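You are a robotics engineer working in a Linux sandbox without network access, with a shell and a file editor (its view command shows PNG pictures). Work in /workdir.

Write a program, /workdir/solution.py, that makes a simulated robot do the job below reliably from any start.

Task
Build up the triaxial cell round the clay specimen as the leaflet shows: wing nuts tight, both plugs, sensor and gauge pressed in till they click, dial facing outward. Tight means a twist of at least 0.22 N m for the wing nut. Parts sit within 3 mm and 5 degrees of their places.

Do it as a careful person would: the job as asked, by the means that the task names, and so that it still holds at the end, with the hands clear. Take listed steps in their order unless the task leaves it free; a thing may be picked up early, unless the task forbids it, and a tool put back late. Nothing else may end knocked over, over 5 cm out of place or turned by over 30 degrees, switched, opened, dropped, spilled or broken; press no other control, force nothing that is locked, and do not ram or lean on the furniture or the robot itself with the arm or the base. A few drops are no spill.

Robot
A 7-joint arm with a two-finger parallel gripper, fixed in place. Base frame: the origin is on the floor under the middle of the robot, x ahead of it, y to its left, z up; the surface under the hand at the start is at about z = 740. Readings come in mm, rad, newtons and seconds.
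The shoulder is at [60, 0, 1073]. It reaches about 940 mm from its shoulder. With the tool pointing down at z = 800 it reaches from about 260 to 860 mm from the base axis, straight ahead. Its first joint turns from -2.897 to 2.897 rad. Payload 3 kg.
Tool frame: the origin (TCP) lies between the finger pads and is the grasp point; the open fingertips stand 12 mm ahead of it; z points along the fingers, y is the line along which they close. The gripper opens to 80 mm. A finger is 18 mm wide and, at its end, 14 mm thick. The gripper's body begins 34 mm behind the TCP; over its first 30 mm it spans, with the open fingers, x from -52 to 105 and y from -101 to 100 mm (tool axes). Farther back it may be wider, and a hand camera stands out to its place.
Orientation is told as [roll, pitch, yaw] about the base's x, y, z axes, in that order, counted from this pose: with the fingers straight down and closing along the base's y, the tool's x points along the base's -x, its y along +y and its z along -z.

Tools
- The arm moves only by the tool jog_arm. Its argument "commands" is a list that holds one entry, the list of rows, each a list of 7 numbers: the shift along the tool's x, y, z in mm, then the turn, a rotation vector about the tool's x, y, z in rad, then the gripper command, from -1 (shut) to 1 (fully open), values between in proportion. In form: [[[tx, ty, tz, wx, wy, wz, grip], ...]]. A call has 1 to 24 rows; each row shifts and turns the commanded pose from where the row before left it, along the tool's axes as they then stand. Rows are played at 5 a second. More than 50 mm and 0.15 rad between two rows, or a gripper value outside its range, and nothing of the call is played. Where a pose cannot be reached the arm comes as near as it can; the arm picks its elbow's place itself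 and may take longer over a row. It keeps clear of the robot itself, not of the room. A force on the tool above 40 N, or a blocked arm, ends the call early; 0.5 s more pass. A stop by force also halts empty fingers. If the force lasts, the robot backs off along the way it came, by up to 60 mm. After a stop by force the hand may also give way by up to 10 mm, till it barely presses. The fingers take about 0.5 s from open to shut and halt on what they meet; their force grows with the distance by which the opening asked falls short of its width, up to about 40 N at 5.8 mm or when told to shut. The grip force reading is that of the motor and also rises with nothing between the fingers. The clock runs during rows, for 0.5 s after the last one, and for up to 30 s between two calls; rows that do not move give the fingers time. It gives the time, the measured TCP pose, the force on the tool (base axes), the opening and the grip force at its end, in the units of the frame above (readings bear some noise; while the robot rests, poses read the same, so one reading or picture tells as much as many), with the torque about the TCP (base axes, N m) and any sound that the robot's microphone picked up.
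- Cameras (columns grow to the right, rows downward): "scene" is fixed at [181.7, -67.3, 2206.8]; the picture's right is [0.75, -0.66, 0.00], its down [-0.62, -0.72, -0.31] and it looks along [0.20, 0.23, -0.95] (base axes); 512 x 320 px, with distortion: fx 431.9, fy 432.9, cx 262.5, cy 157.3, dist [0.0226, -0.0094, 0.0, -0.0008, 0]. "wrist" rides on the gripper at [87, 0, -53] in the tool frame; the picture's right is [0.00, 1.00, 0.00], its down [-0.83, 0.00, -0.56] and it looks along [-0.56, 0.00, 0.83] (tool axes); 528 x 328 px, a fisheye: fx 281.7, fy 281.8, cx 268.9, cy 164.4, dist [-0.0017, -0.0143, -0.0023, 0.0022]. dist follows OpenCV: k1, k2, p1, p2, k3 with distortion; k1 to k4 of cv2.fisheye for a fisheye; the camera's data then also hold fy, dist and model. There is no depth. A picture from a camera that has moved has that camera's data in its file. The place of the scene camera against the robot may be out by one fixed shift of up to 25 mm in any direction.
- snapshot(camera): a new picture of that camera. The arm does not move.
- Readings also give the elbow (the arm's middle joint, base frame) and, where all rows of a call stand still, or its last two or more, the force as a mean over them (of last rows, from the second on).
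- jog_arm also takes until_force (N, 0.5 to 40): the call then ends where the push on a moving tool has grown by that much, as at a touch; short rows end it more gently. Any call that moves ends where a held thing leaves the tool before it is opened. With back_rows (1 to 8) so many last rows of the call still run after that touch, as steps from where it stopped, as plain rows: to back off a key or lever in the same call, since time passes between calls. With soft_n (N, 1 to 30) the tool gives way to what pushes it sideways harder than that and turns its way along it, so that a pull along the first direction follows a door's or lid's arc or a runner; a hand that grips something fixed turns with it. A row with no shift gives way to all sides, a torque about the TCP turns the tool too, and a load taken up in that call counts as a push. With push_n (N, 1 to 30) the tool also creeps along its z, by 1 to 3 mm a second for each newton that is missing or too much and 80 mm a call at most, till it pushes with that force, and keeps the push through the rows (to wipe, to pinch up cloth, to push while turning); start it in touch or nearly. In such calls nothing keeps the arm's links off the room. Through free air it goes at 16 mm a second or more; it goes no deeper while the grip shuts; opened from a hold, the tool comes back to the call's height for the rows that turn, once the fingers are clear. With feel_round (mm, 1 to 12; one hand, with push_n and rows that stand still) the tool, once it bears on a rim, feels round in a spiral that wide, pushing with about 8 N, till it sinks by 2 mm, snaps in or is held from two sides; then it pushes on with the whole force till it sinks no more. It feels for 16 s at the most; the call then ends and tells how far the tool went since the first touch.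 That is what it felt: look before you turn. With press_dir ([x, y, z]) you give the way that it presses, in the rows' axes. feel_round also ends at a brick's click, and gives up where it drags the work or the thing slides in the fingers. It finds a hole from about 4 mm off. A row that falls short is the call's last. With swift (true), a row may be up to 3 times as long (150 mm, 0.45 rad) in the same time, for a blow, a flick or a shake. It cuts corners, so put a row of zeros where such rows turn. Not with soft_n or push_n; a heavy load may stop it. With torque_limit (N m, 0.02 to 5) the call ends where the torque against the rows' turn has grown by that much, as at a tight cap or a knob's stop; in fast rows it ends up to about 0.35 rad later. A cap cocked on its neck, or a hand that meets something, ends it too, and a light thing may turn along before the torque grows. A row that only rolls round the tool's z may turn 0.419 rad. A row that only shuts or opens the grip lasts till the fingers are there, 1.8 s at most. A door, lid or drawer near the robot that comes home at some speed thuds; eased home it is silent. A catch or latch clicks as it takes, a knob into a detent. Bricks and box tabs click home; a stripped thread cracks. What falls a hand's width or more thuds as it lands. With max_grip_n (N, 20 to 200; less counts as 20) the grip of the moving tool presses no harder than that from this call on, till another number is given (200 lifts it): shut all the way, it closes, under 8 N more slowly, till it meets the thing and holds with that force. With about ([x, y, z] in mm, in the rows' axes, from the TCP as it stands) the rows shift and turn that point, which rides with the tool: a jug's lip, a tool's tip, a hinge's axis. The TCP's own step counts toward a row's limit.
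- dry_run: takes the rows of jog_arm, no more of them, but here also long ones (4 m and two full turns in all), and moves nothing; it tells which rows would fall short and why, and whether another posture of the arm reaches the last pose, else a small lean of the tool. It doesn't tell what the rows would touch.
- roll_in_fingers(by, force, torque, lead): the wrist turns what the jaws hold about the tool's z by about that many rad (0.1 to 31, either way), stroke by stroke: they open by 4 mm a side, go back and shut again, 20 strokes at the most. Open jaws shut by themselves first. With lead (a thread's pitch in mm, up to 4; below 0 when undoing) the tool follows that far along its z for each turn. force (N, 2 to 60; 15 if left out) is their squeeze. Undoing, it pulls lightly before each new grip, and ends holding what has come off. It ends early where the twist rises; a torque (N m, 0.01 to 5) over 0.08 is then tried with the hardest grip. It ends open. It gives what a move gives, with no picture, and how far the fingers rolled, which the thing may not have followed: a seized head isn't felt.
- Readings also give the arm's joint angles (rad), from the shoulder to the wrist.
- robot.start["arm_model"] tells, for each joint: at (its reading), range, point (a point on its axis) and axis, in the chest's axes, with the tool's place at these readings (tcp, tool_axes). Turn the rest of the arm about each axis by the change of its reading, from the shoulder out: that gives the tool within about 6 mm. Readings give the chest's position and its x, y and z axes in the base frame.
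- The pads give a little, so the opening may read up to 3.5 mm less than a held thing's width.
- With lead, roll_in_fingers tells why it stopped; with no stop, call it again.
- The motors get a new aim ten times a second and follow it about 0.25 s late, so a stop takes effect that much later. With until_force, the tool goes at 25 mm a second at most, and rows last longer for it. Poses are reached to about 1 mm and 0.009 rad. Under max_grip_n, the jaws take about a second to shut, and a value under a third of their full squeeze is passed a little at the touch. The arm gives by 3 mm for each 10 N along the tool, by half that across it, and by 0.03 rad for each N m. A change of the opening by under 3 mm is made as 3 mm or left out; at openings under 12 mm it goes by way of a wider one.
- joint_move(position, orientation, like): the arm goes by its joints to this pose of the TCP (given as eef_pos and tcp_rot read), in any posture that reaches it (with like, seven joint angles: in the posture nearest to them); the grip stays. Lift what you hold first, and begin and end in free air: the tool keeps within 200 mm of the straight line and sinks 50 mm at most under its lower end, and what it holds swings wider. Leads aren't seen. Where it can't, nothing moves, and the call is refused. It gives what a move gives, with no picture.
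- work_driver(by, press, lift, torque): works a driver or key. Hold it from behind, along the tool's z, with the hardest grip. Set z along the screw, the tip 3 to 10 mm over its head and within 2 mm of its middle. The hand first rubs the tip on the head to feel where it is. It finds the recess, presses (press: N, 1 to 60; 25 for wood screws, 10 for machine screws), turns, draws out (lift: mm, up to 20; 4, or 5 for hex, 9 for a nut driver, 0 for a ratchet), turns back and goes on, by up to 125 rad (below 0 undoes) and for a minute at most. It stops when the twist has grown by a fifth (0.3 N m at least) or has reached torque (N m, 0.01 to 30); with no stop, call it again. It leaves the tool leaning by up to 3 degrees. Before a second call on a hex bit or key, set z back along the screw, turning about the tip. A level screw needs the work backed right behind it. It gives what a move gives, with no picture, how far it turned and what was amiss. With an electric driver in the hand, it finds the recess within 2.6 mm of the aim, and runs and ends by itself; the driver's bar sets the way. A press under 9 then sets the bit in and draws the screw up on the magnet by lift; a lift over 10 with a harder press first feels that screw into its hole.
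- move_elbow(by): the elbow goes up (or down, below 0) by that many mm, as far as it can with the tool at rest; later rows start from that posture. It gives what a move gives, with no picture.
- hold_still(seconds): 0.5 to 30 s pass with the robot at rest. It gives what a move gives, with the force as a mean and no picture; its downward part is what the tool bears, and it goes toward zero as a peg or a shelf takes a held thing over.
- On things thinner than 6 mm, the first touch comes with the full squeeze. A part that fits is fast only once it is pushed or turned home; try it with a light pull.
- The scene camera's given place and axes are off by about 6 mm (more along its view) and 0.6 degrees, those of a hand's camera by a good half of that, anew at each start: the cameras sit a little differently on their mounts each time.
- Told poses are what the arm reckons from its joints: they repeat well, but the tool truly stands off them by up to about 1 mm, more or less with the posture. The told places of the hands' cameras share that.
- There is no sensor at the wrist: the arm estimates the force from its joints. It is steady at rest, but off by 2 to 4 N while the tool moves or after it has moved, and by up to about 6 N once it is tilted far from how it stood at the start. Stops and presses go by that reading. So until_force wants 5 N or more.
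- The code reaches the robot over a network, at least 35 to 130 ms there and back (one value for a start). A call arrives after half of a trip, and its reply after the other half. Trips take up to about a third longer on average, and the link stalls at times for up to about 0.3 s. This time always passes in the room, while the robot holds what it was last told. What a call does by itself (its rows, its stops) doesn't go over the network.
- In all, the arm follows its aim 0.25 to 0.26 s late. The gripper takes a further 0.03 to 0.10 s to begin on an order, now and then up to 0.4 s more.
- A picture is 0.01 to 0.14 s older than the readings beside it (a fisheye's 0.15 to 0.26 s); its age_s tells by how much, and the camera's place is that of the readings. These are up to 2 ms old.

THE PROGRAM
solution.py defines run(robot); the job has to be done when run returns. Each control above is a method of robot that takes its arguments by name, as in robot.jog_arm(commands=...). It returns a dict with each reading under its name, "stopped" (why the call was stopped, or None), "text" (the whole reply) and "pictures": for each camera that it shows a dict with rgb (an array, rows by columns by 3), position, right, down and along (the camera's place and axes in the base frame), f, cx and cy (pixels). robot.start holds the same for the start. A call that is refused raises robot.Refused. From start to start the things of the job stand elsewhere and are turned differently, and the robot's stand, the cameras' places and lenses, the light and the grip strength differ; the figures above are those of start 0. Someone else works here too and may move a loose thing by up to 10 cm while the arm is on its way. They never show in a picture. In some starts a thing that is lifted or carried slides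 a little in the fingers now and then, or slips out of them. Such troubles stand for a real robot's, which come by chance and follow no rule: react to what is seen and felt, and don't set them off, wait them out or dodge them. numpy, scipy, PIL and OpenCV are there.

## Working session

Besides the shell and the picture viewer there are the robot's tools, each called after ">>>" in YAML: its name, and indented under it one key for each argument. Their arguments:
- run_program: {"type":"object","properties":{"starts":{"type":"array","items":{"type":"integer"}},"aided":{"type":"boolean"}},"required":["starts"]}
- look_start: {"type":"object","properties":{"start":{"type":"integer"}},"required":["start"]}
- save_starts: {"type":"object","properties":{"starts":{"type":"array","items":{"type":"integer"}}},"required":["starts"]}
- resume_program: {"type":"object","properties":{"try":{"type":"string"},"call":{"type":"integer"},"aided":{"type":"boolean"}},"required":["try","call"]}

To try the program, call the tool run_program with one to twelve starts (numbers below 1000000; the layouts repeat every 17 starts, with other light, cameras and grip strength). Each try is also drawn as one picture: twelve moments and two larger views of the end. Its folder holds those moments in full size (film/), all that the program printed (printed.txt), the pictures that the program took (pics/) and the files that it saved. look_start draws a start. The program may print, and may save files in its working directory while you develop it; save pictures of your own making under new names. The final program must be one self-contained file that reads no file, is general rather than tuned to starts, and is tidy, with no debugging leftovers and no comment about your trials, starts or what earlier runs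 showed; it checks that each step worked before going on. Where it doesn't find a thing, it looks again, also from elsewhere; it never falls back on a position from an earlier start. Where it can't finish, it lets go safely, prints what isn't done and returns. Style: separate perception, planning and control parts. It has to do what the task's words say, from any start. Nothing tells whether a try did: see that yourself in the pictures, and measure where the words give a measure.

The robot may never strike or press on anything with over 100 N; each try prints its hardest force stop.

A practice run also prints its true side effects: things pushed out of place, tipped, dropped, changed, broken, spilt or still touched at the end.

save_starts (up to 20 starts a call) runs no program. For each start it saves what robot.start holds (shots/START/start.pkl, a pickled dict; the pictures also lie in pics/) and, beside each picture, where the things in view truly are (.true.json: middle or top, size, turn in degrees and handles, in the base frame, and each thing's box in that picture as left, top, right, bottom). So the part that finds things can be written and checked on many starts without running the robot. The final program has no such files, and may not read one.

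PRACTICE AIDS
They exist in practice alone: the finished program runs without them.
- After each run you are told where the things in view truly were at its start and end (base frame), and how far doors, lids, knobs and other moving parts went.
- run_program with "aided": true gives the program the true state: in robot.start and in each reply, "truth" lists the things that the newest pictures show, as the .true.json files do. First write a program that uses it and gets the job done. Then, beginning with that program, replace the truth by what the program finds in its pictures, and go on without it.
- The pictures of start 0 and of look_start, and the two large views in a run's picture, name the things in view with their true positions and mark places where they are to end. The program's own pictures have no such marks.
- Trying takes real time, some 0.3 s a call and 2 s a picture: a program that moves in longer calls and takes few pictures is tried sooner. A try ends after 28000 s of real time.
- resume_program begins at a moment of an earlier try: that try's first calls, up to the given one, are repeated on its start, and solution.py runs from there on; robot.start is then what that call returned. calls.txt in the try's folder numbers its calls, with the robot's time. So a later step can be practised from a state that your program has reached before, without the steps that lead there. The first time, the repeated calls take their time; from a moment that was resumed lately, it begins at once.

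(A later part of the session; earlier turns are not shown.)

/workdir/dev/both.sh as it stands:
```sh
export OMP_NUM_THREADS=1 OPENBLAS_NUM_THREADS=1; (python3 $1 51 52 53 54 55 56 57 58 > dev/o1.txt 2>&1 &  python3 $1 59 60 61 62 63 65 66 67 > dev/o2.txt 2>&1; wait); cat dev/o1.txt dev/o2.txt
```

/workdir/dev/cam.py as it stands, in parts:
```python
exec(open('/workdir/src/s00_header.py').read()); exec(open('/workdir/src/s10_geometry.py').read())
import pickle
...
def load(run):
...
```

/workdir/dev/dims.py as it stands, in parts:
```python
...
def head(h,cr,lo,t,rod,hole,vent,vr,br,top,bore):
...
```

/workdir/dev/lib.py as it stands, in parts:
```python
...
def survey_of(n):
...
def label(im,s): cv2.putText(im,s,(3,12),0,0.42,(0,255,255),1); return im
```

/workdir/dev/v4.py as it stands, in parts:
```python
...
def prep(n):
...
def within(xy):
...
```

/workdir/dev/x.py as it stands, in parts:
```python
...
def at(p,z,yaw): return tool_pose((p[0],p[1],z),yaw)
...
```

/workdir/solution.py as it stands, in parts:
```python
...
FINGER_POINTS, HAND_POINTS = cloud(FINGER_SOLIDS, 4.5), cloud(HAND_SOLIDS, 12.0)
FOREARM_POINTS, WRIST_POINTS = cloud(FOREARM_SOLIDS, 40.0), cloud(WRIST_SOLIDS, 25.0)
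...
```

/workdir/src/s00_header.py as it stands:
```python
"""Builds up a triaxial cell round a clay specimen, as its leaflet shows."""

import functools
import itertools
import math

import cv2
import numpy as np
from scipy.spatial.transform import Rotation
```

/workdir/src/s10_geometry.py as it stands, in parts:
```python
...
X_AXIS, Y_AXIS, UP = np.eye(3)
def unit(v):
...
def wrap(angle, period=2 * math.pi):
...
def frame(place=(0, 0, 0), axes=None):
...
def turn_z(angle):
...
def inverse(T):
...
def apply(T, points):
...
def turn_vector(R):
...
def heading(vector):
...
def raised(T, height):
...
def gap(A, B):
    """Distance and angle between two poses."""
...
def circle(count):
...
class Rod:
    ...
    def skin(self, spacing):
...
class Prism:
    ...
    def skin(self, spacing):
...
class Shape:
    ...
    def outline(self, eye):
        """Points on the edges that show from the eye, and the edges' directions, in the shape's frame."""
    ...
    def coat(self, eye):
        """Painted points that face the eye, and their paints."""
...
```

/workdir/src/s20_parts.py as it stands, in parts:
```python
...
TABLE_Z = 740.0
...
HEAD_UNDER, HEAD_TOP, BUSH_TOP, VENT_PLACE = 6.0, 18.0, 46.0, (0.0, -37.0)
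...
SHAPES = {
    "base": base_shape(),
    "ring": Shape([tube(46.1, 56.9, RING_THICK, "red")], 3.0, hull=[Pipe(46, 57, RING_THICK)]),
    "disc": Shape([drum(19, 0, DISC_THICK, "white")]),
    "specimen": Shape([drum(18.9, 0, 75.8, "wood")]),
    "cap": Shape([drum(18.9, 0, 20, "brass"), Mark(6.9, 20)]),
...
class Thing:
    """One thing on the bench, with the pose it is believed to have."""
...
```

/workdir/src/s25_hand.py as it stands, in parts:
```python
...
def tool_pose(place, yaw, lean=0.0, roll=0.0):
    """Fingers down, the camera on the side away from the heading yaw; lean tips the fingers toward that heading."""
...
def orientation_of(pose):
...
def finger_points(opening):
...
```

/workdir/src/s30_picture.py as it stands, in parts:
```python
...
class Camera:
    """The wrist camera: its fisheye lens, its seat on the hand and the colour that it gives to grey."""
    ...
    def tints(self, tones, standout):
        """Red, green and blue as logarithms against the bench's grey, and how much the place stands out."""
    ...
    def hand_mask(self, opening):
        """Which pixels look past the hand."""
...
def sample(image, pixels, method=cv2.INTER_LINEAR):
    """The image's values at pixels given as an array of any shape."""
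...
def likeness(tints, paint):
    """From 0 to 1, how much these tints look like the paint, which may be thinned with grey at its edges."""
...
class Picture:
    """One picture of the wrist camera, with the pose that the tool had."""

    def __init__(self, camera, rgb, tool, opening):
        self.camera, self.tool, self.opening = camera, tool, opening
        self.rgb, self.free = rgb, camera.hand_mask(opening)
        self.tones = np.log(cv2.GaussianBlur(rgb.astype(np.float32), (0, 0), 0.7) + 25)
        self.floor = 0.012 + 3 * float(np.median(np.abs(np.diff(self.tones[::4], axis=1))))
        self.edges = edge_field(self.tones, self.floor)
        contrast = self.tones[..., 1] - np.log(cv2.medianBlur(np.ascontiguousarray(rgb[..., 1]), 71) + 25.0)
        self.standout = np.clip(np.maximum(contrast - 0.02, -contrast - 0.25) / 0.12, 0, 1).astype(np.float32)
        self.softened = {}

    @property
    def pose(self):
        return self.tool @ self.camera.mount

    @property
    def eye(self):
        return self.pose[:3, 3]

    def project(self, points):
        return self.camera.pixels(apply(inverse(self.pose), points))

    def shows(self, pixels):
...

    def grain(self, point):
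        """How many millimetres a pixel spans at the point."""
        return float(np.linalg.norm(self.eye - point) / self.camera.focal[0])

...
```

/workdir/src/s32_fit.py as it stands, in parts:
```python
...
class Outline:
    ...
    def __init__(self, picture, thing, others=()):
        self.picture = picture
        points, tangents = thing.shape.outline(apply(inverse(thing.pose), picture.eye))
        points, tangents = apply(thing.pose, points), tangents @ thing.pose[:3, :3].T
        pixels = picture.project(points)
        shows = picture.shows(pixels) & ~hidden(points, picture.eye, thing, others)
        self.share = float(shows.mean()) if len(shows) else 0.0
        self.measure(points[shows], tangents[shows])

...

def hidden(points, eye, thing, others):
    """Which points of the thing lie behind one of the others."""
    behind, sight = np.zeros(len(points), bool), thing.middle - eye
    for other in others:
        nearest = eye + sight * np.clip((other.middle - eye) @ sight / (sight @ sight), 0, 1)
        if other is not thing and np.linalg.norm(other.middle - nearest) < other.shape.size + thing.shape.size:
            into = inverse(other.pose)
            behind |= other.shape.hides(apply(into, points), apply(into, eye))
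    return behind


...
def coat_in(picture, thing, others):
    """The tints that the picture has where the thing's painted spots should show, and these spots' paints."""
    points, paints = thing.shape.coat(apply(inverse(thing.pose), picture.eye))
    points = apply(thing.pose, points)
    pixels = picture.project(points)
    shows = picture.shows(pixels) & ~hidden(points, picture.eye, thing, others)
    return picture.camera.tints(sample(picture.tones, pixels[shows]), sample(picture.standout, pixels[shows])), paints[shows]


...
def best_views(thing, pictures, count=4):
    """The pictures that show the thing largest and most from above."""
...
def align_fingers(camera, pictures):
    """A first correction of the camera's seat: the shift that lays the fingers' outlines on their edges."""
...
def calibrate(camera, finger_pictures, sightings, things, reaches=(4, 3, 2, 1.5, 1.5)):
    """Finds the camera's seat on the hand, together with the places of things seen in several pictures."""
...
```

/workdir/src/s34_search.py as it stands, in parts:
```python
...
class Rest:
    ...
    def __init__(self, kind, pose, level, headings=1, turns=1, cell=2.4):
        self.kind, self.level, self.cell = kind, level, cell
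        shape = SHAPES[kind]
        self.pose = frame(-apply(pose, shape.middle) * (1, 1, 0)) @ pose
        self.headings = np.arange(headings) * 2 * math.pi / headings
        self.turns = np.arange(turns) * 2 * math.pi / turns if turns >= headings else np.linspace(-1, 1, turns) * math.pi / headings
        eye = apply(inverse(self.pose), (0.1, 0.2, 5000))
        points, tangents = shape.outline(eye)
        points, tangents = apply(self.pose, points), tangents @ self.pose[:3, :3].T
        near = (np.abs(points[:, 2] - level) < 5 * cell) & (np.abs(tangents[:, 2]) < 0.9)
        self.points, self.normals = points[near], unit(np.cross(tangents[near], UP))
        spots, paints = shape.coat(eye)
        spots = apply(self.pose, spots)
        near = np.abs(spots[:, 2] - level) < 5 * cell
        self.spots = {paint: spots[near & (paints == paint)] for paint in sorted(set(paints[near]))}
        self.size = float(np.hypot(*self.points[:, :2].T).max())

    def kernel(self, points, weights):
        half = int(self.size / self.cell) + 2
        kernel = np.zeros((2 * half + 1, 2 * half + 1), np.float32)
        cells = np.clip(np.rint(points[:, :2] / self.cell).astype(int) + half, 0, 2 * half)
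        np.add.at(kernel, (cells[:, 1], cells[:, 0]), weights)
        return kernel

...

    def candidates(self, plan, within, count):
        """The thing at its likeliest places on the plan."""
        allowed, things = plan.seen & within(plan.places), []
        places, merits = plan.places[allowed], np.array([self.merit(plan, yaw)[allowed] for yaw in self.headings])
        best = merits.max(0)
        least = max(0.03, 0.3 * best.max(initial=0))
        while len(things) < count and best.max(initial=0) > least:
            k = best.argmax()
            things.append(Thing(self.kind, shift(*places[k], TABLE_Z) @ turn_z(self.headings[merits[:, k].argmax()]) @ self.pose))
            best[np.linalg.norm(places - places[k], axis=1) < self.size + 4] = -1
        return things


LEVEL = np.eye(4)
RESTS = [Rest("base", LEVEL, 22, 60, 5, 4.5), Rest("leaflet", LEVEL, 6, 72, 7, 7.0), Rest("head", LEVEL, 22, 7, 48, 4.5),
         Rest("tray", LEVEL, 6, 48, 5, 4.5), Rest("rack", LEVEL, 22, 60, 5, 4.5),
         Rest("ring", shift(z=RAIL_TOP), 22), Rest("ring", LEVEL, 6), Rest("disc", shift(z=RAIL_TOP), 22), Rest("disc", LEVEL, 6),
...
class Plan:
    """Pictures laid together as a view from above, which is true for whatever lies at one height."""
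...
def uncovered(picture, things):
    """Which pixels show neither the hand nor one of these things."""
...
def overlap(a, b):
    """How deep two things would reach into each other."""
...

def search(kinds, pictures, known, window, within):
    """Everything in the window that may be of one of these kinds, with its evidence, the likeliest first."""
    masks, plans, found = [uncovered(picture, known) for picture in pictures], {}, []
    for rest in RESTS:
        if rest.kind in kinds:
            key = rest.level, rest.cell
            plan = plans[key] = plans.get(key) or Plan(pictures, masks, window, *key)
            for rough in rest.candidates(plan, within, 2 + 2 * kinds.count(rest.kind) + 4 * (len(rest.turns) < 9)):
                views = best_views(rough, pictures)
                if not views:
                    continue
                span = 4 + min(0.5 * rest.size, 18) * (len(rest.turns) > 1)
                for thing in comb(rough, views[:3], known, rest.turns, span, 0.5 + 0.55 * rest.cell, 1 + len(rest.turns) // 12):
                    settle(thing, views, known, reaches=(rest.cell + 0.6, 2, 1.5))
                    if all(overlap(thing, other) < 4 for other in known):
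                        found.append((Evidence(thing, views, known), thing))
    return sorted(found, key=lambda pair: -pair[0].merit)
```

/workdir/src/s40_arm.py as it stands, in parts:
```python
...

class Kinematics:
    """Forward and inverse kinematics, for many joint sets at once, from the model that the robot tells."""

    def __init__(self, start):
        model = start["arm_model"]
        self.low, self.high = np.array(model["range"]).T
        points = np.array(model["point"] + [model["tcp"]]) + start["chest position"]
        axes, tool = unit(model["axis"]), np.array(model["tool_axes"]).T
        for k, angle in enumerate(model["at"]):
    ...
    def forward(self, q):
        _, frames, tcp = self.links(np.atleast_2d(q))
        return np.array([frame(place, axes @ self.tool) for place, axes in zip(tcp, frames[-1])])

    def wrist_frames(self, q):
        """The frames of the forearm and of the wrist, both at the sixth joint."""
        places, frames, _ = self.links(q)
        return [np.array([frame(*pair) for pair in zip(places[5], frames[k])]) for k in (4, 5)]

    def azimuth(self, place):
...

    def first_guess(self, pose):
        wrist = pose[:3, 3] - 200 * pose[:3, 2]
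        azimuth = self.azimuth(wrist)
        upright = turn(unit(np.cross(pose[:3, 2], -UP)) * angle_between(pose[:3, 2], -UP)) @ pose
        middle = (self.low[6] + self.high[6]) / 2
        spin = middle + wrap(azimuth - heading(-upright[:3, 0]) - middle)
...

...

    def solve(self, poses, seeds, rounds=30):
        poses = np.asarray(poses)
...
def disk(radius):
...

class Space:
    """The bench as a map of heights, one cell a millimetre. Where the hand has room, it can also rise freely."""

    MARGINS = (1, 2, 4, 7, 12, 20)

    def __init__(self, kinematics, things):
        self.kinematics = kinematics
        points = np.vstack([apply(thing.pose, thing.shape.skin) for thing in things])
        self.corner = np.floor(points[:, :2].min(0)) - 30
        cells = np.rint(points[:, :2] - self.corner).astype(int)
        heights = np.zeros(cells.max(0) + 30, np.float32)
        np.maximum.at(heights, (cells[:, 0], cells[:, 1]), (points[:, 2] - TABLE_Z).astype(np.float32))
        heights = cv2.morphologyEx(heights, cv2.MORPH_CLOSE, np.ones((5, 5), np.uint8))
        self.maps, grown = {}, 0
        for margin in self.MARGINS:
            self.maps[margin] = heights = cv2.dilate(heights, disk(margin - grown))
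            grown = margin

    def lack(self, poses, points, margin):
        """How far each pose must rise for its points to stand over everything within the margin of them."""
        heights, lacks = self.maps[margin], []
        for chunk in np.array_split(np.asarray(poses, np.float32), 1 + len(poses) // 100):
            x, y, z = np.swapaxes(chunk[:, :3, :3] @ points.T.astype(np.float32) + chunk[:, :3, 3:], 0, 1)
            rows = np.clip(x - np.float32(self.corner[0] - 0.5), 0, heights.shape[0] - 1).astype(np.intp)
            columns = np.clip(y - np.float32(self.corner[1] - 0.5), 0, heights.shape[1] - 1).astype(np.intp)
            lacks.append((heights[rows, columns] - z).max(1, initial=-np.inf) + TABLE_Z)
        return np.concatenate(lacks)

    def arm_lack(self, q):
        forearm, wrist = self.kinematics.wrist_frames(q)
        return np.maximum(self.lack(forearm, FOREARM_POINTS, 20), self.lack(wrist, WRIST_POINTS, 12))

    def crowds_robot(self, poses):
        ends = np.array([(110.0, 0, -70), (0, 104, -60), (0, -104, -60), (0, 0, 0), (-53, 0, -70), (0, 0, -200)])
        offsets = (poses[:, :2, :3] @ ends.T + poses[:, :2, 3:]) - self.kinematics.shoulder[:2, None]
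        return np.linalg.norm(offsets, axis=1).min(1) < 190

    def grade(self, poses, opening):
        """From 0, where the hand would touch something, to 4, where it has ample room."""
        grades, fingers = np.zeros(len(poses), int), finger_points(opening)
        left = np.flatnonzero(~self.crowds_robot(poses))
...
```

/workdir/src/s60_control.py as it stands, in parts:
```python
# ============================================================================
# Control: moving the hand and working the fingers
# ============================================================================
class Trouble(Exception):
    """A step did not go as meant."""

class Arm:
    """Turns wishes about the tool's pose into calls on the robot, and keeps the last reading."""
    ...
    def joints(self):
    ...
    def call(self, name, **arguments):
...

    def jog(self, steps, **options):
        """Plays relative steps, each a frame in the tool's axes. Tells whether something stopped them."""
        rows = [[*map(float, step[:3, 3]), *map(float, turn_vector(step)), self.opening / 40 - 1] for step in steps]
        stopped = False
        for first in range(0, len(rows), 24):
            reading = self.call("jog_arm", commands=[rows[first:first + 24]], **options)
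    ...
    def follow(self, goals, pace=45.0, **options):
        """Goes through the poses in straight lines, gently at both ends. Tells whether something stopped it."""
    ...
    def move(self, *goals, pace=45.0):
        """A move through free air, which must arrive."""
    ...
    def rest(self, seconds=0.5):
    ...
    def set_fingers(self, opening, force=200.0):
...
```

View /workdir/dev/a.png

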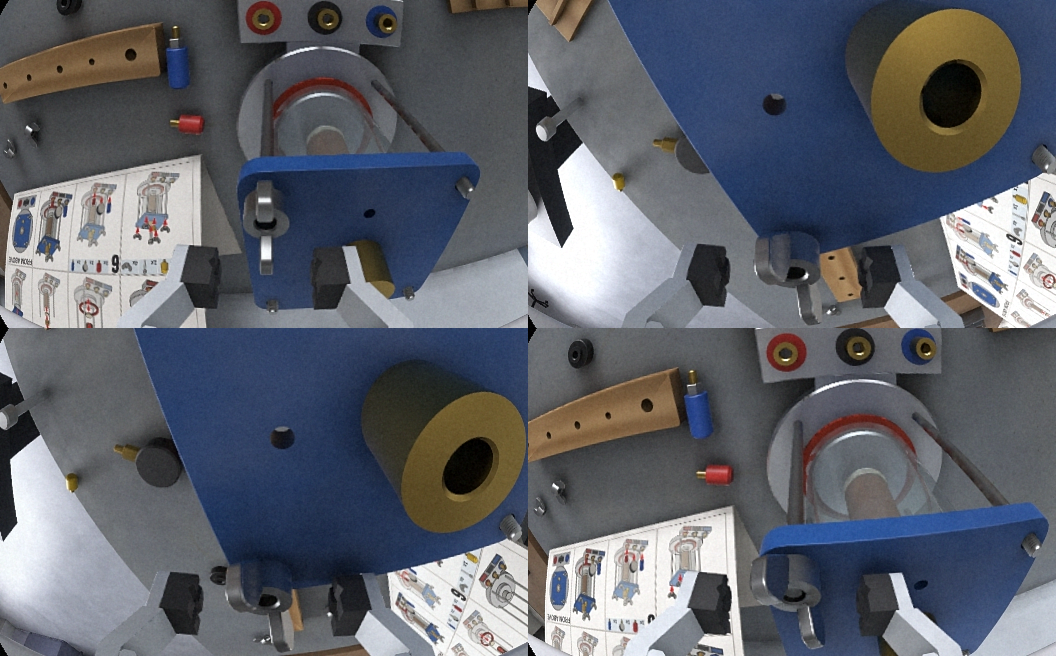

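```bash
cd /workdir; cat dev/v6.py; cat > dev/v7.py <<'E'
exec(open('/workdir/dev/lib.py').read())
ims=[]
for n in (52,54,56,57,59,60,65,51):
    cam,P,truth,start=survey_of(n); known,cam.mount,cam.grey=pickle.load(open(f'/workdir/dev/found{n}.pkl','rb'))
    V=[p for k,p in P.items() if k[0]!='w']
    pl=Plan(V,[p.free for p in V],((100,-900),(1200,1000)),6,5.0)
    im=np.clip(np.exp(pl.tints[...,:3])*90*pl.seen[...,None],0,255).astype(np.uint8)[:,:,::-1].copy()
    for k,T in known:
        if k=='leaflet':
            pts=apply(T,[(-210,0,0),(210,0,0),(210,300,0),(-210,300,0)])[:,:2]
            cv2.polylines(im,[np.rint((pts-pl.corner)/5).astype(np.int32)],True,(0,255,0),1)
    ims.append(label(im,str(n)))
cv2.imwrite('dev/a.png',cv2.resize(np.vstack([np.hstack(ims[:4]),np.hstack(ims[4:])]),None,fx=1.4,fy=1.4))
E
python3 dev/v7.py
```

```text
__name__='x'; exec(open('/workdir/dev/v4.py').read())
ims=[]
for n in map(int,sys.argv[1:]):
    cam,V,F,T=prep(n); L,cam.mount,cam.grey=pickle.load(open(f'/workdir/dev/found{n}.pkl','rb')); K=[Thing(*x) for x in L]
    t=[t for t in K if t.kind=='leaflet'][0]; v=best_views(t,V,6); p0=t.pose.copy()
    im=np.clip(v[0].rgb[:,:,::-1]*1.0,0,255).astype(np.uint8).copy()
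    for u,w in Outline(v[0],t).pixels: cv2.circle(im,(int(u+.5),int(w+.5)),1,(0,160,0),-1)
    ims.append(im)
    e0=Evidence(t,v).edges; settle(t,v,(),np.array([30,30,10,.2,.2,1]),reaches=(12,8,6,4,3,2,2)); 
    print(n,p0[:2,3],round(math.degrees(heading(p0[:,0])),1),round(e0,2),round(Evidence(t,v).edges,2),twist_between(np.eye(4),inverse(p0)@t.pose)*[1,1,1,57.3,57.3,57.3])
sheet(ims[:6],'/workdir/dev/a.png',3)
```

View /workdir/dev/a.png

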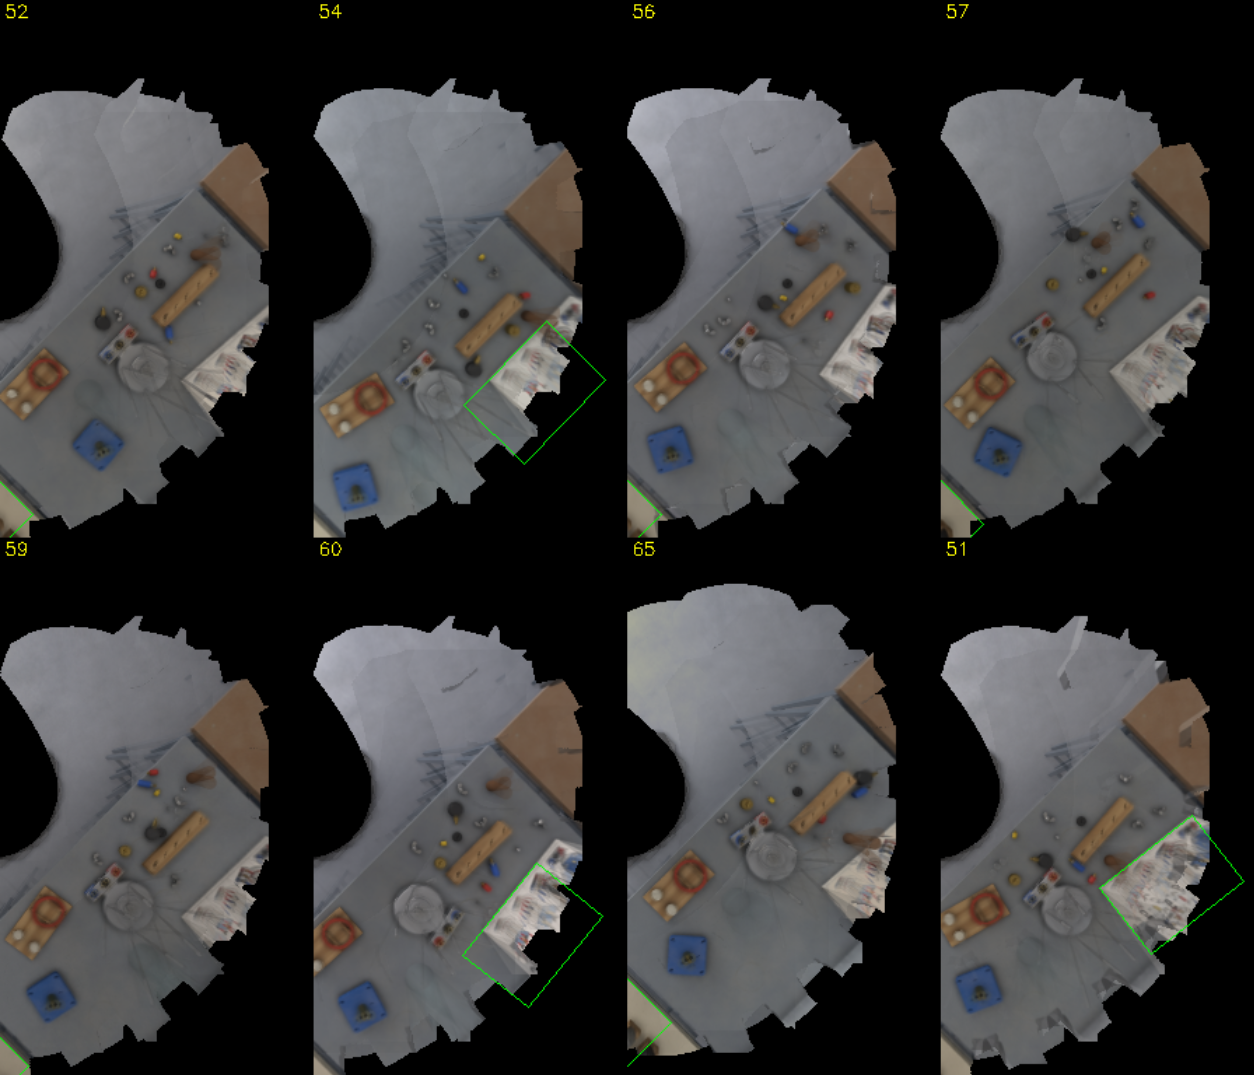

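```bash
cd /workdir
python3 - <<'E'
import re
p='/workdir/src/s34_search.py'; s=open(p).read()
old=s[s.index("        shape = SHAPES[kind]\n        self.pose = frame(-apply"):s.index("    def kernel(")]
new='''        self.headings = np.arange(headings) * 2 * math.pi / headings
        self.turns = np.arange(turns) * 2 * math.pi / turns if turns >= headings else np.linspace(-1, 1, turns) * math.pi / headings
        eye = apply(inverse(pose), (0.1, 0.2, 5000))
        (points, tangents), (spots, paints) = SHAPES[kind].outline(eye), SHAPES[kind].coat(eye)
        points, tangents, spots = apply(pose, points), tangents @ pose[:3, :3].T, apply(pose, spots)
        near = (np.abs(points[:, 2] - level) < 5 * cell) & (np.abs(tangents[:, 2]) < 0.9)
        anchor = (points[near].min(0) + points[near].max(0)) * (0.5, 0.5, 0)
        self.pose, self.points = frame(-anchor) @ pose, points[near] - anchor
        self.normals = unit(np.cross(tangents[near], UP))
        near = np.abs(spots[:, 2] - level) < 5 * cell
        self.spots = {paint: spots[near & (paints == paint)] - anchor for paint in sorted(set(paints[near]))}
        self.size = float(np.hypot(*self.points[:, :2].T).max())

'''
s=s.replace(old,new); open(p,'w').write(s)
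E
cat > dev/v8.py <<'E'
__name__='x'; exec(open('/workdir/dev/v4.py').read())
for n in map(int,sys.argv[1:]):
    cam,V,F,T=prep(n); L,cam.mount,cam.grey=pickle.load(open(f'/workdir/dev/found{n}.pkl','rb')); K=[Thing(*x) for x in L][:1]
    b=K[0].pose[:2,3]; win=(np.maximum(b-760,(-30,-1000)),np.minimum(b+760,(1200,1000))); t0=time.time()
    f=search(['leaflet'],V,K,win,lambda xy:np.linalg.norm(xy-b,axis=-1)<700)
    print(n,round(time.time()-t0,1),[(round(e.merit,2),(t.pose[:2,3]).round().tolist(),round(math.degrees(heading(t.pose[:,0])))) for e,t in f[:3]])
E
bash dev/both.sh dev/v8.py
```

```text
51 1.1 [(np.float64(0.78), [829.0, 219.0], -38), (np.float64(0.45), [79.0, 863.0], 45), (np.float64(0.26), [898.0, -113.0], -135)]
52 1.1 [(np.float64(0.81), [903.0, 323.0], -41), (np.float64(0.45), [96.0, 813.0], 45), (np.float64(0.29), [136.0, 430.0], 135)]
53 1.1 [(np.float64(0.84), [815.0, 172.0], -46), (np.float64(0.43), [113.0, 827.0], 45), (np.float64(0.41), [552.0, 851.0], -45)]
54 1.0 [(np.float64(0.73), [870.0, 304.0], -46), (np.float64(0.4), [80.0, 935.0], 45), (np.float64(0.22), [557.0, 79.0], 135)]
55 1.1 [(np.float64(0.81), [865.0, 242.0], -35), (np.float64(0.36), [107.0, 891.0], 45), (np.float64(0.36), [778.0, 697.0], -45)]
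56 1.0 [(np.float64(0.82), [909.0, 268.0], -53), (np.float64(0.47), [90.0, 805.0], 45), (np.float64(0.27), [132.0, 435.0], 135)]
57 1.1 [(np.float64(0.79), [860.0, 290.0], -40), (np.float64(0.42), [112.0, 830.0], 45), (np.float64(0.28), [1023.0, 153.0], -40)]
58 1.1 [(np.float64(0.82), [838.0, 243.0], -46), (np.float64(0.37), [105.0, 891.0], 45), (np.float64(0.3), [685.0, 793.0], -45)]
59 1.2 [(np.float64(0.74), [898.0, 309.0], -44), (np.float64(0.44), [80.0, 867.0], 45), (np.float64(0.25), [1052.0, 162.0], -44)]
60 1.0 [(np.float64(0.81), [834.0, 337.0], -51), (np.float64(0.35), [70.0, 890.0], 44), (np.float64(0.28), [136.0, 431.0], 135)]
61 1.1 [(np.float64(0.83), [810.0, -260.0], -91), (np.float64(0.54), [562.0, 605.0], 0), (np.float64(0.29), [351.0, 339.0], 90)]
62 1.1 [(np.float64(0.85), [688.0, -409.0], -94), (np.float64(0.47), [464.0, 554.0], 0), (np.float64(0.4), [945.0, 261.0], -90)]
63 1.1 [(np.float64(0.83), [661.0, -559.0], -75), (np.float64(0.47), [465.0, 456.0], 0), (np.float64(0.44), [802.0, 453.0], 0)]
65 1.1 [(np.float64(0.78), [952.0, 207.0], -41), (np.float64(0.47), [106.0, 681.0], 45), (np.float64(0.38), [746.0, 731.0], -45)]
66 1.0 [(np.float64(0.8), [800.0, 194.0], -45), (np.float64(0.44), [80.0, 866.0], 45), (np.float64(0.34), [793.0, 682.0], -45)]
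67 1.1 [(np.float64(0.83), [763.0, -387.0], -84), (np.float64(0.56), [509.0, 554.0], 0), (np.float64(0.33), [996.0, 267.0], -90)]
```

```bash
cd /workdir; python3 - <<'E'
p='/workdir/src/s30_picture.py'; s=open(p).read()
s=s.replace('''    """One picture of the wrist camera, with the pose that the tool had."""

    def __init__(self, camera, rgb, tool, opening):
        self.camera, self.tool, self.opening = camera, tool, opening
''','''    """One picture of the wrist camera, with the pose that the tool had and the thing that it held."""

    def __init__(self, camera, rgb, tool, opening, load=None):
        self.camera, self.tool, self.opening, self.load = camera, tool, opening, load
''')
open(p,'w').write(s)
p='/workdir/src/s32_fit.py'; s=open(p).read()
s=s.replace("~hidden(points, picture.eye, thing, others)","~hidden(points, picture, thing, others)")
s=s.replace('''def hidden(points, eye, thing, others):
    """Which points of the thing lie behind one of the others."""
    behind, sight = np.zeros(len(points), bool), thing.middle - eye
    for other in others:
''','''def hidden(points, picture, thing, others):
    """Which points of the thing lie behind one of the others, or behind what the hand holds."""
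    eye = picture.eye
    behind, sight = np.zeros(len(points), bool), thing.middle - eye
    for other in [*others, picture.load or thing]:
''')
open(p,'w').write(s)
p='/workdir/src/s34_search.py'; s=open(p).read()
s=s.replace('''def search(kinds, pictures, known, window, within):
    """Everything in the window that may be of one of these kinds, with its evidence, the likeliest first."""
    masks, plans, found = [uncovered(picture, known) for picture in pictures], {}, []
''','''def search(kinds, pictures, known, centre, reach):
    """Everything within reach of the centre that may be of one of these kinds, with its evidence, the likeliest first."""
    masks, plans, found = [uncovered(picture, known) for picture in pictures], {}, []
    rim = reach + max(SHAPES[kind].size for kind in kinds)
    window = np.maximum(centre[:2] - rim, WORK_AREA[0]), np.minimum(centre[:2] + rim, WORK_AREA[1])
''')
s=s.replace("rest.candidates(plan, within, 2 +","rest.candidates(plan, centre, reach, 2 +")
s=s.replace('''    def candidates(self, plan, within, count):
        """The thing at its likeliest places on the plan."""
        allowed, things = plan.seen & within(plan.places), []
''','''    def candidates(self, plan, centre, reach, count):
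        """The thing at its likeliest places on the plan."""
        allowed, things = plan.seen & (np.linalg.norm(plan.places - centre[:2], axis=-1) < reach), []
        allowed &= np.linalg.norm(plan.places, axis=-1) > 270
''')
s=s.replace("LEVEL = np.eye(4)\n","LEVEL = np.eye(4)\nWORK_AREA = (-100, -1000), (1150, 1000)\n")
open(p,'w').write(s)

p='/workdir/src/s40_arm.py'; s=open(p).read()
s=s[:s.index("class Space:")]+'''class Space:
    """The bench as a map of heights, one cell a millimetre. Where the hand has room, it can also rise freely."""

    MARGINS = (1, 2, 4, 7, 12, 20)
    EXTREMES = np.array([(110.0, 0, -70), (0, 104, -60), (0, -104, -60), (0, 0, 0), (-53, 0, -70), (0, 0, -200)])

    def __init__(self, kinematics, things, headroom):
        """On its way the hand stays over the headroom, in case something is not where it is thought to be."""
        self.kinematics, self.headroom = kinematics, headroom
        points = np.vstack([apply(thing.pose, thing.shape.skin) for thing in things] + [[(500, 0, TABLE_Z)]])
        self.corner = np.floor(points[:, :2].min(0)) - 30
        cells = np.rint(points[:, :2] - self.corner).astype(int)
        heights = np.zeros(cells.max(0) + 30, np.float32)
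        np.maximum.at(heights, (cells[:, 0], cells[:, 1]), (points[:, 2] - TABLE_Z).astype(np.float32))
        heights = cv2.morphologyEx(heights, cv2.MORPH_CLOSE, np.ones((5, 5), np.uint8))
        self.maps, grown = {}, 0
        for margin in self.MARGINS:
            self.maps[margin] = heights = cv2.dilate(heights, disk(margin - grown))
            grown = margin

    def lack(self, poses, points, margin, least=0.0):
        """How far each pose must rise for its points to stand over everything within the margin of them."""
        heights, lacks = self.maps[margin], []
        for chunk in np.array_split(np.asarray(poses, np.float32).reshape(-1, 4, 4), 1 + len(poses) // 100):
            x, y, z = np.swapaxes(chunk[:, :3, :3] @ points.T.astype(np.float32) + chunk[:, :3, 3:], 0, 1)
            rows = np.clip(x - np.float32(self.corner[0] - 0.5), 0, heights.shape[0] - 1).astype(np.intp)
            columns = np.clip(y - np.float32(self.corner[1] - 0.5), 0, heights.shape[1] - 1).astype(np.intp)
            lacks.append((np.maximum(heights[rows, columns], least) - z).max(1, initial=-np.inf) + TABLE_Z)
        return np.concatenate(lacks)

    def arm_lack(self, q):
        forearm, wrist = self.kinematics.wrist_frames(q)
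        return np.maximum(self.lack(forearm, FOREARM_POINTS, 20), self.lack(wrist, WRIST_POINTS, 12))

    def crowds_robot(self, poses):
        offsets = (poses[:, :2, :3] @ self.EXTREMES.T + poses[:, :2, 3:]) - self.kinematics.shoulder[:2, None]
        return np.linalg.norm(offsets, axis=1).min(1) < 190

    def grade(self, poses, fingers):
        """From 0, where the hand would touch something, to 4, where it has ample room."""
        grades, left = np.zeros(len(poses), int), np.flatnonzero(~self.crowds_robot(poses))
        for grade, (near, far) in enumerate(((1, 4), (2, 4), (4, 7), (7, 12)), 1):
            left = left[self.lack(poses[left], fingers, near) < 0.0]
            left = left[self.lack(poses[left], HAND_POINTS, far) < -1.5 * grade]
            grades[left] = grade
        return grades

    def cruise_lack(self, poses, carried):
        """How far the poses must rise for the hand to travel safely. The points of fingers and load are carried."""
        return np.maximum(0, self.lack(poses, np.vstack([HAND_POINTS, carried]), 20, self.headroom) + 15)
'''
s=s.replace('''        return np.array([frame(place, axes @ self.tool) for place, axes in zip(tcp, frames[-1])])
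''','''        return stacked(tcp, frames[-1] @ self.tool)
''').replace('''        return [np.array([frame(*pair) for pair in zip(places[5], frames[k])]) for k in (4, 5)]
''','''        return [stacked(places[5], frames[k]) for k in (4, 5)]
''')
s=s.replace('''class Kinematics:''','''def stacked(places, axes):
    poses = np.tile(np.eye(4), (len(places), 1, 1))
    poses[:, :3, 3], poses[:, :3, :3] = places, axes
    return poses


def lifted(poses, heights):
    return stacked(poses[:, :3, 3] + np.outer(heights, UP), poses[:, :3, :3])


class Kinematics:''')
old=s[s.index("    def first_guess("):s.index("    def solve(")]
new='''    def around(self, azimuth, radius, z):
        return np.r_[self.shoulder[:2] + radius * np.array([math.cos(azimuth), math.sin(azimuth)]), z]

    def first_guesses(self, poses):
        wrist = poses[:, :3, 3] - 200 * poses[:, :3, 2] - self.shoulder
        q = np.tile(EASY_POSTURE, (len(poses), 1))
        q[:, 0] = np.arctan2(wrist[:, 1], wrist[:, 0])
        yaw = np.arctan2(-poses[:, 1, 0] - poses[:, 0, 1], poses[:, 1, 1] - poses[:, 0, 0])
        middle = (self.low[6] + self.high[6]) / 2
        q[:, 6] = np.clip(middle + wrap(q[:, 0] - yaw - middle), self.low[6] + 0.1, self.high[6] - 0.1)
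        return q

    def reach(self, poses):
        """Joint angles with the elbow up, and how much room is left: below 0 the pose is out of reach."""
        poses = np.asarray(poses)
        guesses = self.first_guesses(poses)
        q, room = guesses.copy(), np.full(len(poses), -1.0)
        near = np.linalg.norm(poses[:, :3, 3] - 207 * poses[:, :3, 2] - self.shoulder, axis=1) < 810
        for twist in (0.0, -1.4, 1.4):
            open_ = np.flatnonzero(near & (room < 0.15))
            if len(open_):
                found, left = self.solve(poses[open_], guesses[open_] + twist * np.array([0, 0, 0, 0, 1, 0, -0.8]))
                better = left > room[open_]
                q[open_[better]], room[open_[better]] = found[better], left[better]
        return q, room

'''
s=s.replace(old,new).replace("def stacked(","EASY_POSTURE = np.array([0.0, 0.15, 0.0, 2.05, 0.0, 0.95, 0.0])\n\n\ndef stacked(")
open(p,'w').write(s)
E
cat > src/s36_bench.py <<'E'
# ============================================================================
# Perception, 4: what is believed to be on the bench
# ============================================================================

# Things are looked for in rounds, plain ones first, so that they are not taken for the faint ones.
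ROUNDS = [["base"], ["leaflet", "head", "rack", "ring", "tray"],
          ["disc", "disc", "specimen", "cap", "gauge", "sensor", "red plug", "vent plug", "holder"],
          ["wall", "nut", "nut", "nut", "nut"], ["ram"], ["ball"]]
LEAST_MERIT = {"leaflet": 0.6, "wall": 0.08, "ram": 0.1, "nut": 0.15}
FURNISHINGS = ("base", "leaflet", "rack", "tray")


def turn_to_vent(head, pictures, others):
    """The head looks the same after a quarter turn, but for its vent. Turns it so that the vent is where blue is missing."""
    def blue_at_vent(pose):
        trial, values = Thing("head", pose), [0.8]
        points = apply(pose, np.r_[VENT_PLACE, HEAD_TOP] + 1.3 * circle(6))
        for picture in pictures:
            pixels = picture.project(points)
            shows = picture.shows(pixels) & ~hidden(points, picture, trial, [*others, Thing("head", pose)])
            values += list(likeness(picture.tints_at(pixels[shows]), "blue"))
        return np.mean(values)
    head.pose = min((head.pose @ turn_z(k * math.pi / 2) for k in range(4)), key=blue_at_vent)


class Bench:
    """The things found so far, and the ways in which new pictures correct them."""

    def __init__(self, camera):
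        self.camera, self.things = camera, []

    def all(self, kind):
        return [thing for thing in self.things if thing.kind == kind]

    def one(self, kind):
        return next(iter(self.all(kind)), None)

    def besides(self, thing):
        return [other for other in self.things if other is not thing]

    def missing(self):
        kinds = sum(ROUNDS, [])
        for thing in self.things:
            kinds.remove(thing.kind)
        return kinds

    def find(self, kinds, pictures, centre, reach):
        """Looks for things of these kinds round the centre, and takes in those that are found."""
        for round_ in ROUNDS:
            wanted = [kind for kind in kinds if kind in round_]
            if not wanted:
                continue
            known = [thing for thing in self.things if thing.kind != "tray" or not {"disc", "ring"} & set(wanted)]
            for evidence, thing in search(wanted, pictures, known, centre, reach):
                if (thing.kind in wanted and evidence.merit > LEAST_MERIT.get(thing.kind, 0.2)
                        and all(overlap(thing, other) < 4 for other in self.things)):
                    if thing.kind == "head":
                        turn_to_vent(thing, best_views(thing, pictures), self.things)
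                    wanted.remove(thing.kind)
                    self.things.append(thing)

    def calibrate_by_fingers(self, pictures):
        align_fingers(self.camera, pictures)
        calibrate(self.camera, pictures, [], [])

    def calibrate_by_base(self, finger_pictures, pictures):
        """Takes the bench's grey from round the base, and refines the camera's seat with the base's many edges."""
        base = self.one("base")
        spots = np.vstack([base.pose[:3, 3] + radius * circle(60) for radius in (160, 220)])
        greys = [sample(p.rgb, p.project(spots))[p.shows(p.project(spots))] for p in pictures]
        self.camera.grey = np.median(np.vstack(greys), axis=0).astype(np.float32)
        calibrate(self.camera, finger_pictures, [(base, best_views(base, pictures, 6))], self.things)
E
cat > src/s42_route.py <<'E'
# ============================================================================
# Planning, 2: ways through the air, and places to look from
# ============================================================================

def upper_hull(values):
    """The least concave run of values that nowhere lies under these."""
    corners = [0]
    while corners[-1] < len(values) - 1:
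        last = corners[-1]
        slopes = (values[last + 1:] - values[last]) / np.arange(1, len(values) - last)
        corners.append(last + 1 + int(slopes.argmax()))
    return np.interp(np.arange(len(values)), corners, values[corners])


def routes(space, joints, start, goal, carried):
    """Ways from the start up, over everything on the bench and down to the goal: the most direct one first."""
    kinematics = space.kinematics
    ends = [kinematics.solve([goal], joints, 40), kinematics.reach([goal])]
    ends = [q[0] for q, room in ends[ends[0][1][0] < 0.15 or gap(start, goal)[1] > 0.6:] if room[0] > -0.5]
    for end, pull in itertools.product(ends, (0.0, 0.4, 0.8)):
        count = 3 + int(max(np.abs(end - joints).max() / 0.07, gap(start, goal)[0] / 15) + 20 * pull)
        shares = np.linspace(0, 1, count)[:, None]
        q = joints + shares * (end - joints)
        q[:, 1:6] += pull * np.sin(math.pi * shares) * (EASY_POSTURE[1:6] - q[:, 1:6])
        poses = kinematics.forward(q)
        poses[0], poses[-1] = start, goal
        heights = upper_hull(poses[:, 2, 3] + np.maximum(space.cruise_lack(poses, carried), space.arm_lack(q) + 20))
        poses = lifted(poses, heights - poses[:, 2, 3])
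        if kinematics.solve(poses, q)[1].min() > -0.2 and not space.crowds_robot(poses[2:-2]).any():
            yield [*poses, goal]


def ring_of_views(kinematics, azimuths, radius, lean):
    """High views that sweep over the bench, clear of anything that may stand on it."""
    return [tool_pose(kinematics.around(azimuth, radius, TABLE_Z + 290), azimuth, lean)
            for azimuth in azimuths if abs(azimuth) < math.radians(101)]


def close_view(space, spot, side=0.0):
    """A low view down on the spot, or None. The camera is on the robot's side of it, or that much to one side."""
    kinematics = space.kinematics
    azimuth, radius = kinematics.azimuth(spot), kinematics.radius(spot)
    place = kinematics.around(azimuth, np.clip(radius, 330, 760), spot[2] + 110)
    lean = float(np.clip((radius - 730) / 350, 0, 0.5))
    swings = np.array([0, -0.5, 0.5, -1.0, 1.0])
    poses = np.array([tool_pose(place, azimuth, lean) @ turn_z(side + swing) for swing in swings])
    rises = space.cruise_lack(poses, finger_points(80))
    poses = lifted(poses, rises)
    fine = (kinematics.reach(poses)[1] > 0.05) & ~space.crowds_robot(poses)
    return poses[np.where(fine, rises + 25 * np.abs(swings), np.inf).argmin()] if fine.any() else None


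def tour(spots, start, apart=85.0):
    """A few places such that each spot is near one of them, in an order that makes a short way."""
    spots, stops = np.array(spots), []
    while len(spots):
        near = np.linalg.norm(spots[:, None, :2] - spots[:, :2], axis=2) < apart
        group = near[near.sum(1).argmax()]
        stops.append(spots[group].mean(0))
        spots = spots[~group]
    ordered = [start]
    while stops:
        ordered.append(stops.pop(int(np.argmin([np.linalg.norm(stop - ordered[-1]) for stop in stops]))))
    return ordered[1:]
E
python3 - <<'E'
p='/workdir/src/s30_picture.py'; s=open(p).read()
s=s.replace('''    def grain(self, point):''','''    def tints_at(self, pixels):
        return self.camera.tints(sample(self.tones, pixels), sample(self.standout, pixels))

    def grain(self, point):''')
s=s.replace('''        self.rgb, self.free = rgb, camera.hand_mask(opening)
        self.tones''','''        self.rgb = rgb
        self.tones''')
s=s.replace('''    @property
    def pose(self):
        return self.tool @ self.camera.mount
''','''    @functools.cached_property
    def free(self):
        return self.camera.hand_mask(self.opening)

    @property
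    def pose(self):
        return self.tool @ self.camera.mount
''')
open(p,'w').write(s)
p='/workdir/src/s32_fit.py'; s=open(p).read()
s=s.replace("return picture.camera.tints(sample(picture.tones, pixels[shows]), sample(picture.standout, pixels[shows])), paints[shows]","return picture.tints_at(pixels[shows]), paints[shows]")
open(p,'w').write(s)
E
cat > src/s62_scout.py <<'E'
# ============================================================================
# Control, 2: travelling over the bench and looking at it
# ============================================================================

class Scout:
    """Takes the hand from place to place, takes pictures and keeps the belief about the bench up to date."""

    def __init__(self, robot):
        self.arm, self.kinematics = Arm(robot), Kinematics(robot.start)
        self.bench = Bench(Camera(robot.start["pictures"]["wrist"], self.arm.pose))
        self.held, self.grasp = None, np.eye(4)

    def space(self, without=None):
        """The room round the hand. The less is known of the bench, the higher the hand keeps."""
        missing = self.bench.missing()
        headroom = max([80.0] + [float(np.ptp(SHAPES[kind].skin[:, 2])) for kind in missing])
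        return Space(self.kinematics, [t for t in self.bench.things if t not in (self.held, without)], headroom)

    def carried(self):
        load = [apply(inverse(self.grasp), self.held.shape.skin)] if self.held else []
        return np.vstack([finger_points(self.arm.width)] + load)

    def travel(self, goal):
        """Goes to the goal by a way that the arm says it can follow, if need be from an easier posture."""
        space = self.space()
        for fresh in (False, True):
            if fresh:
                self.ease(space, goal)
            for route in routes(space, self.arm.joints, self.arm.aim, goal, self.carried()):
                if self.arm.can_follow(route):
                    return self.arm.move(*route)
        raise Trouble("there is no way there")

    def ease(self, space, goal):
        """Goes high over the bench and takes up the posture there that suits the goal."""
        azimuth = self.kinematics.azimuth(self.arm.aim[:3, 3])
        place = self.kinematics.around(azimuth, 480, TABLE_Z + 500)
        self.arm.follow([raised(self.arm.aim, space.cruise_lack([self.arm.aim], self.carried())[0])])
        self.arm.follow([raised(self.arm.aim, place[2] - self.arm.aim[2, 3] - 150), frame(place, self.arm.aim[:3, :3])])
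        if self.arm.pose[2, 3] < place[2] - 60:
            raise Trouble("the arm cannot rise")
        high = frame(place) @ turn_z(azimuth - self.kinematics.azimuth(goal[:3, 3])) @ frame(axes=goal[:3, :3])
        self.arm.take_posture(high, self.kinematics.reach([high])[0][0])

    def look(self):
        self.arm.rest()
        rgb = self.arm.robot.snapshot(camera="wrist")["pictures"]["wrist"]["rgb"]
        load = Thing(self.held.kind, self.arm.pose @ inverse(self.grasp)) if self.held else None
        return Picture(self.bench.camera, rgb, self.arm.pose, self.arm.width, load)

    def look_from(self, views):
        """Pictures from those of the views that the arm can get to."""
        pictures = []
        for view in views:
            with contextlib.suppress(Unreachable):
                self.travel(view)
                pictures.append(self.look())
        return pictures

    def look_at(self, spots, side=0.0):
        space = self.space()
        views = [close_view(space, stop, side) for stop in tour(spots, self.arm.aim[:3, 3])]
        return self.look_from([view for view in views if view is not None])

    def survey(self):
        """Calibrates the camera and finds all things: first from high up, then from close by."""
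        bench, kinematics = self.bench, self.kinematics
        pictures = self.look_from(ring_of_views(kinematics, np.radians(range(90, 9, -20)), 380, -0.2))
        fingers = pictures[-1:]
        for opening in (50, 22):
            self.arm.set_fingers(opening)
            fingers.append(self.look())
        self.arm.set_fingers(80)
        bench.calibrate_by_fingers(fingers)
        pictures += self.look_from(ring_of_views(kinematics, np.radians(range(-10, -71, -20)), 380, -0.2))
        bench.find(["base"], pictures, kinematics.shoulder, 850)
        middle = kinematics.azimuth(bench.one("base").middle) if bench.things else 0.0
        sweep = np.radians(range(-53, 60, 15) if bench.things else range(-90, 91, 15))
        pictures += self.look_from(ring_of_views(kinematics, middle + sweep, 590, 0.0))
        bench.things.clear()
        bench.find(["base"], pictures, kinematics.shoulder, 850)
        if not bench.things:
            raise Trouble("the cell's base is nowhere to be seen")
        bench.calibrate_by_base(fingers, pictures)
        centre = bench.one("base").pose[:3, 3]
        bench.find(bench.missing(), pictures, centre, 700)
        small = [thing for thing in bench.things if thing.kind not in FURNISHINGS]
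        spots = [np.r_[thing.middle[:2], TABLE_Z] for thing in small]
        pictures += self.look_at(spots)
        return fingers, pictures
E
python3 - <<'E'
p='/workdir/src/s00_header.py'; s=open(p).read()
s=s.replace("import functools","import contextlib\nimport functools"); open(p,'w').write(s)
p='/workdir/src/s62_scout.py'; s=open(p).read()
s=s.replace('raise Trouble("there is no way there")','raise Unreachable("there is no way there")'); open(p,'w').write(s)
p='/workdir/src/s60_control.py'; s=open(p).read()
s=s.replace("# Control: moving","# Control, 1: moving")
s=s.replace('''class Arm:''','''class Unreachable(Trouble):
    """The arm cannot get to a pose."""


class Arm:''')
s=s.replace('''    def jog(self, steps, **options):
        """Plays relative steps, each a frame in the tool's axes. Tells whether something stopped them."""
        rows = [[*map(float, step[:3, 3]), *map(float, turn_vector(step)), self.opening / 40 - 1] for step in steps]
        stopped = False
''','''    def rows(self, steps):
        return [[*map(float, step[:3, 3]), *map(float, turn_vector(step)), self.opening / 40 - 1] for step in steps]

    def can_follow(self, poses):
        """Asks the robot whether it would reach all these poses, one after the other."""
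        poses = [self.aim, poses[0], *poses[1:-2:1 + len(poses) // 20], *poses[-2:]]
        try:
            text = self.robot.dry_run(commands=[self.rows(inverse(a) @ b for a, b in zip(poses, poses[1:]))])["text"]
        except self.robot.Refused:
            return False
        print(text[:300].replace("\\n", " | "))
        return "short by" not in text

    def take_posture(self, pose, joints):
        try:
            self.call("joint_move", position=pose[:3, 3].tolist(), orientation=orientation_of(pose).tolist(),
                      like=joints.tolist())
        except self.robot.Refused as refusal:
            raise Unreachable("the arm has no posture for that pose") from refusal
        self.aim = self.pose

    def jog(self, steps, **options):
        """Plays relative steps, each a frame in the tool's axes. Tells whether something stopped them."""
        rows, stopped = self.rows(steps), False
''')
open(p,'w').write(s)
E
cat > dev/e11.py <<'E'
import pickle,time
def run(robot):
    s=Scout(robot); t0=time.process_time()
    a=s.arm; print(a.can_follow([raised(a.aim,50),raised(a.aim,900),raised(a.aim,900)])); print(robot.dry_run(commands=[[[0,0,-900,0,0,0,1]]]))
    F,P=s.survey()
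    print('cpu',time.process_time()-t0,len(P),s.bench.missing(),a.joints)
    pack=lambda p:(p.rgb,p.tool,p.opening)
    pickle.dump(dict(start={k:v for k,v in robot.start.items() if k!='truth'},fingers=[pack(p) for p in F],pictures=[pack(p) for p in P],mount=s.bench.camera.mount,grey=s.bench.camera.grey,things=[(t.kind,t.pose) for t in s.bench.things]),open('tour.pkl','wb'))
E
python3 dev/build.py dev/e11.py && echo built
```

```text
built
```

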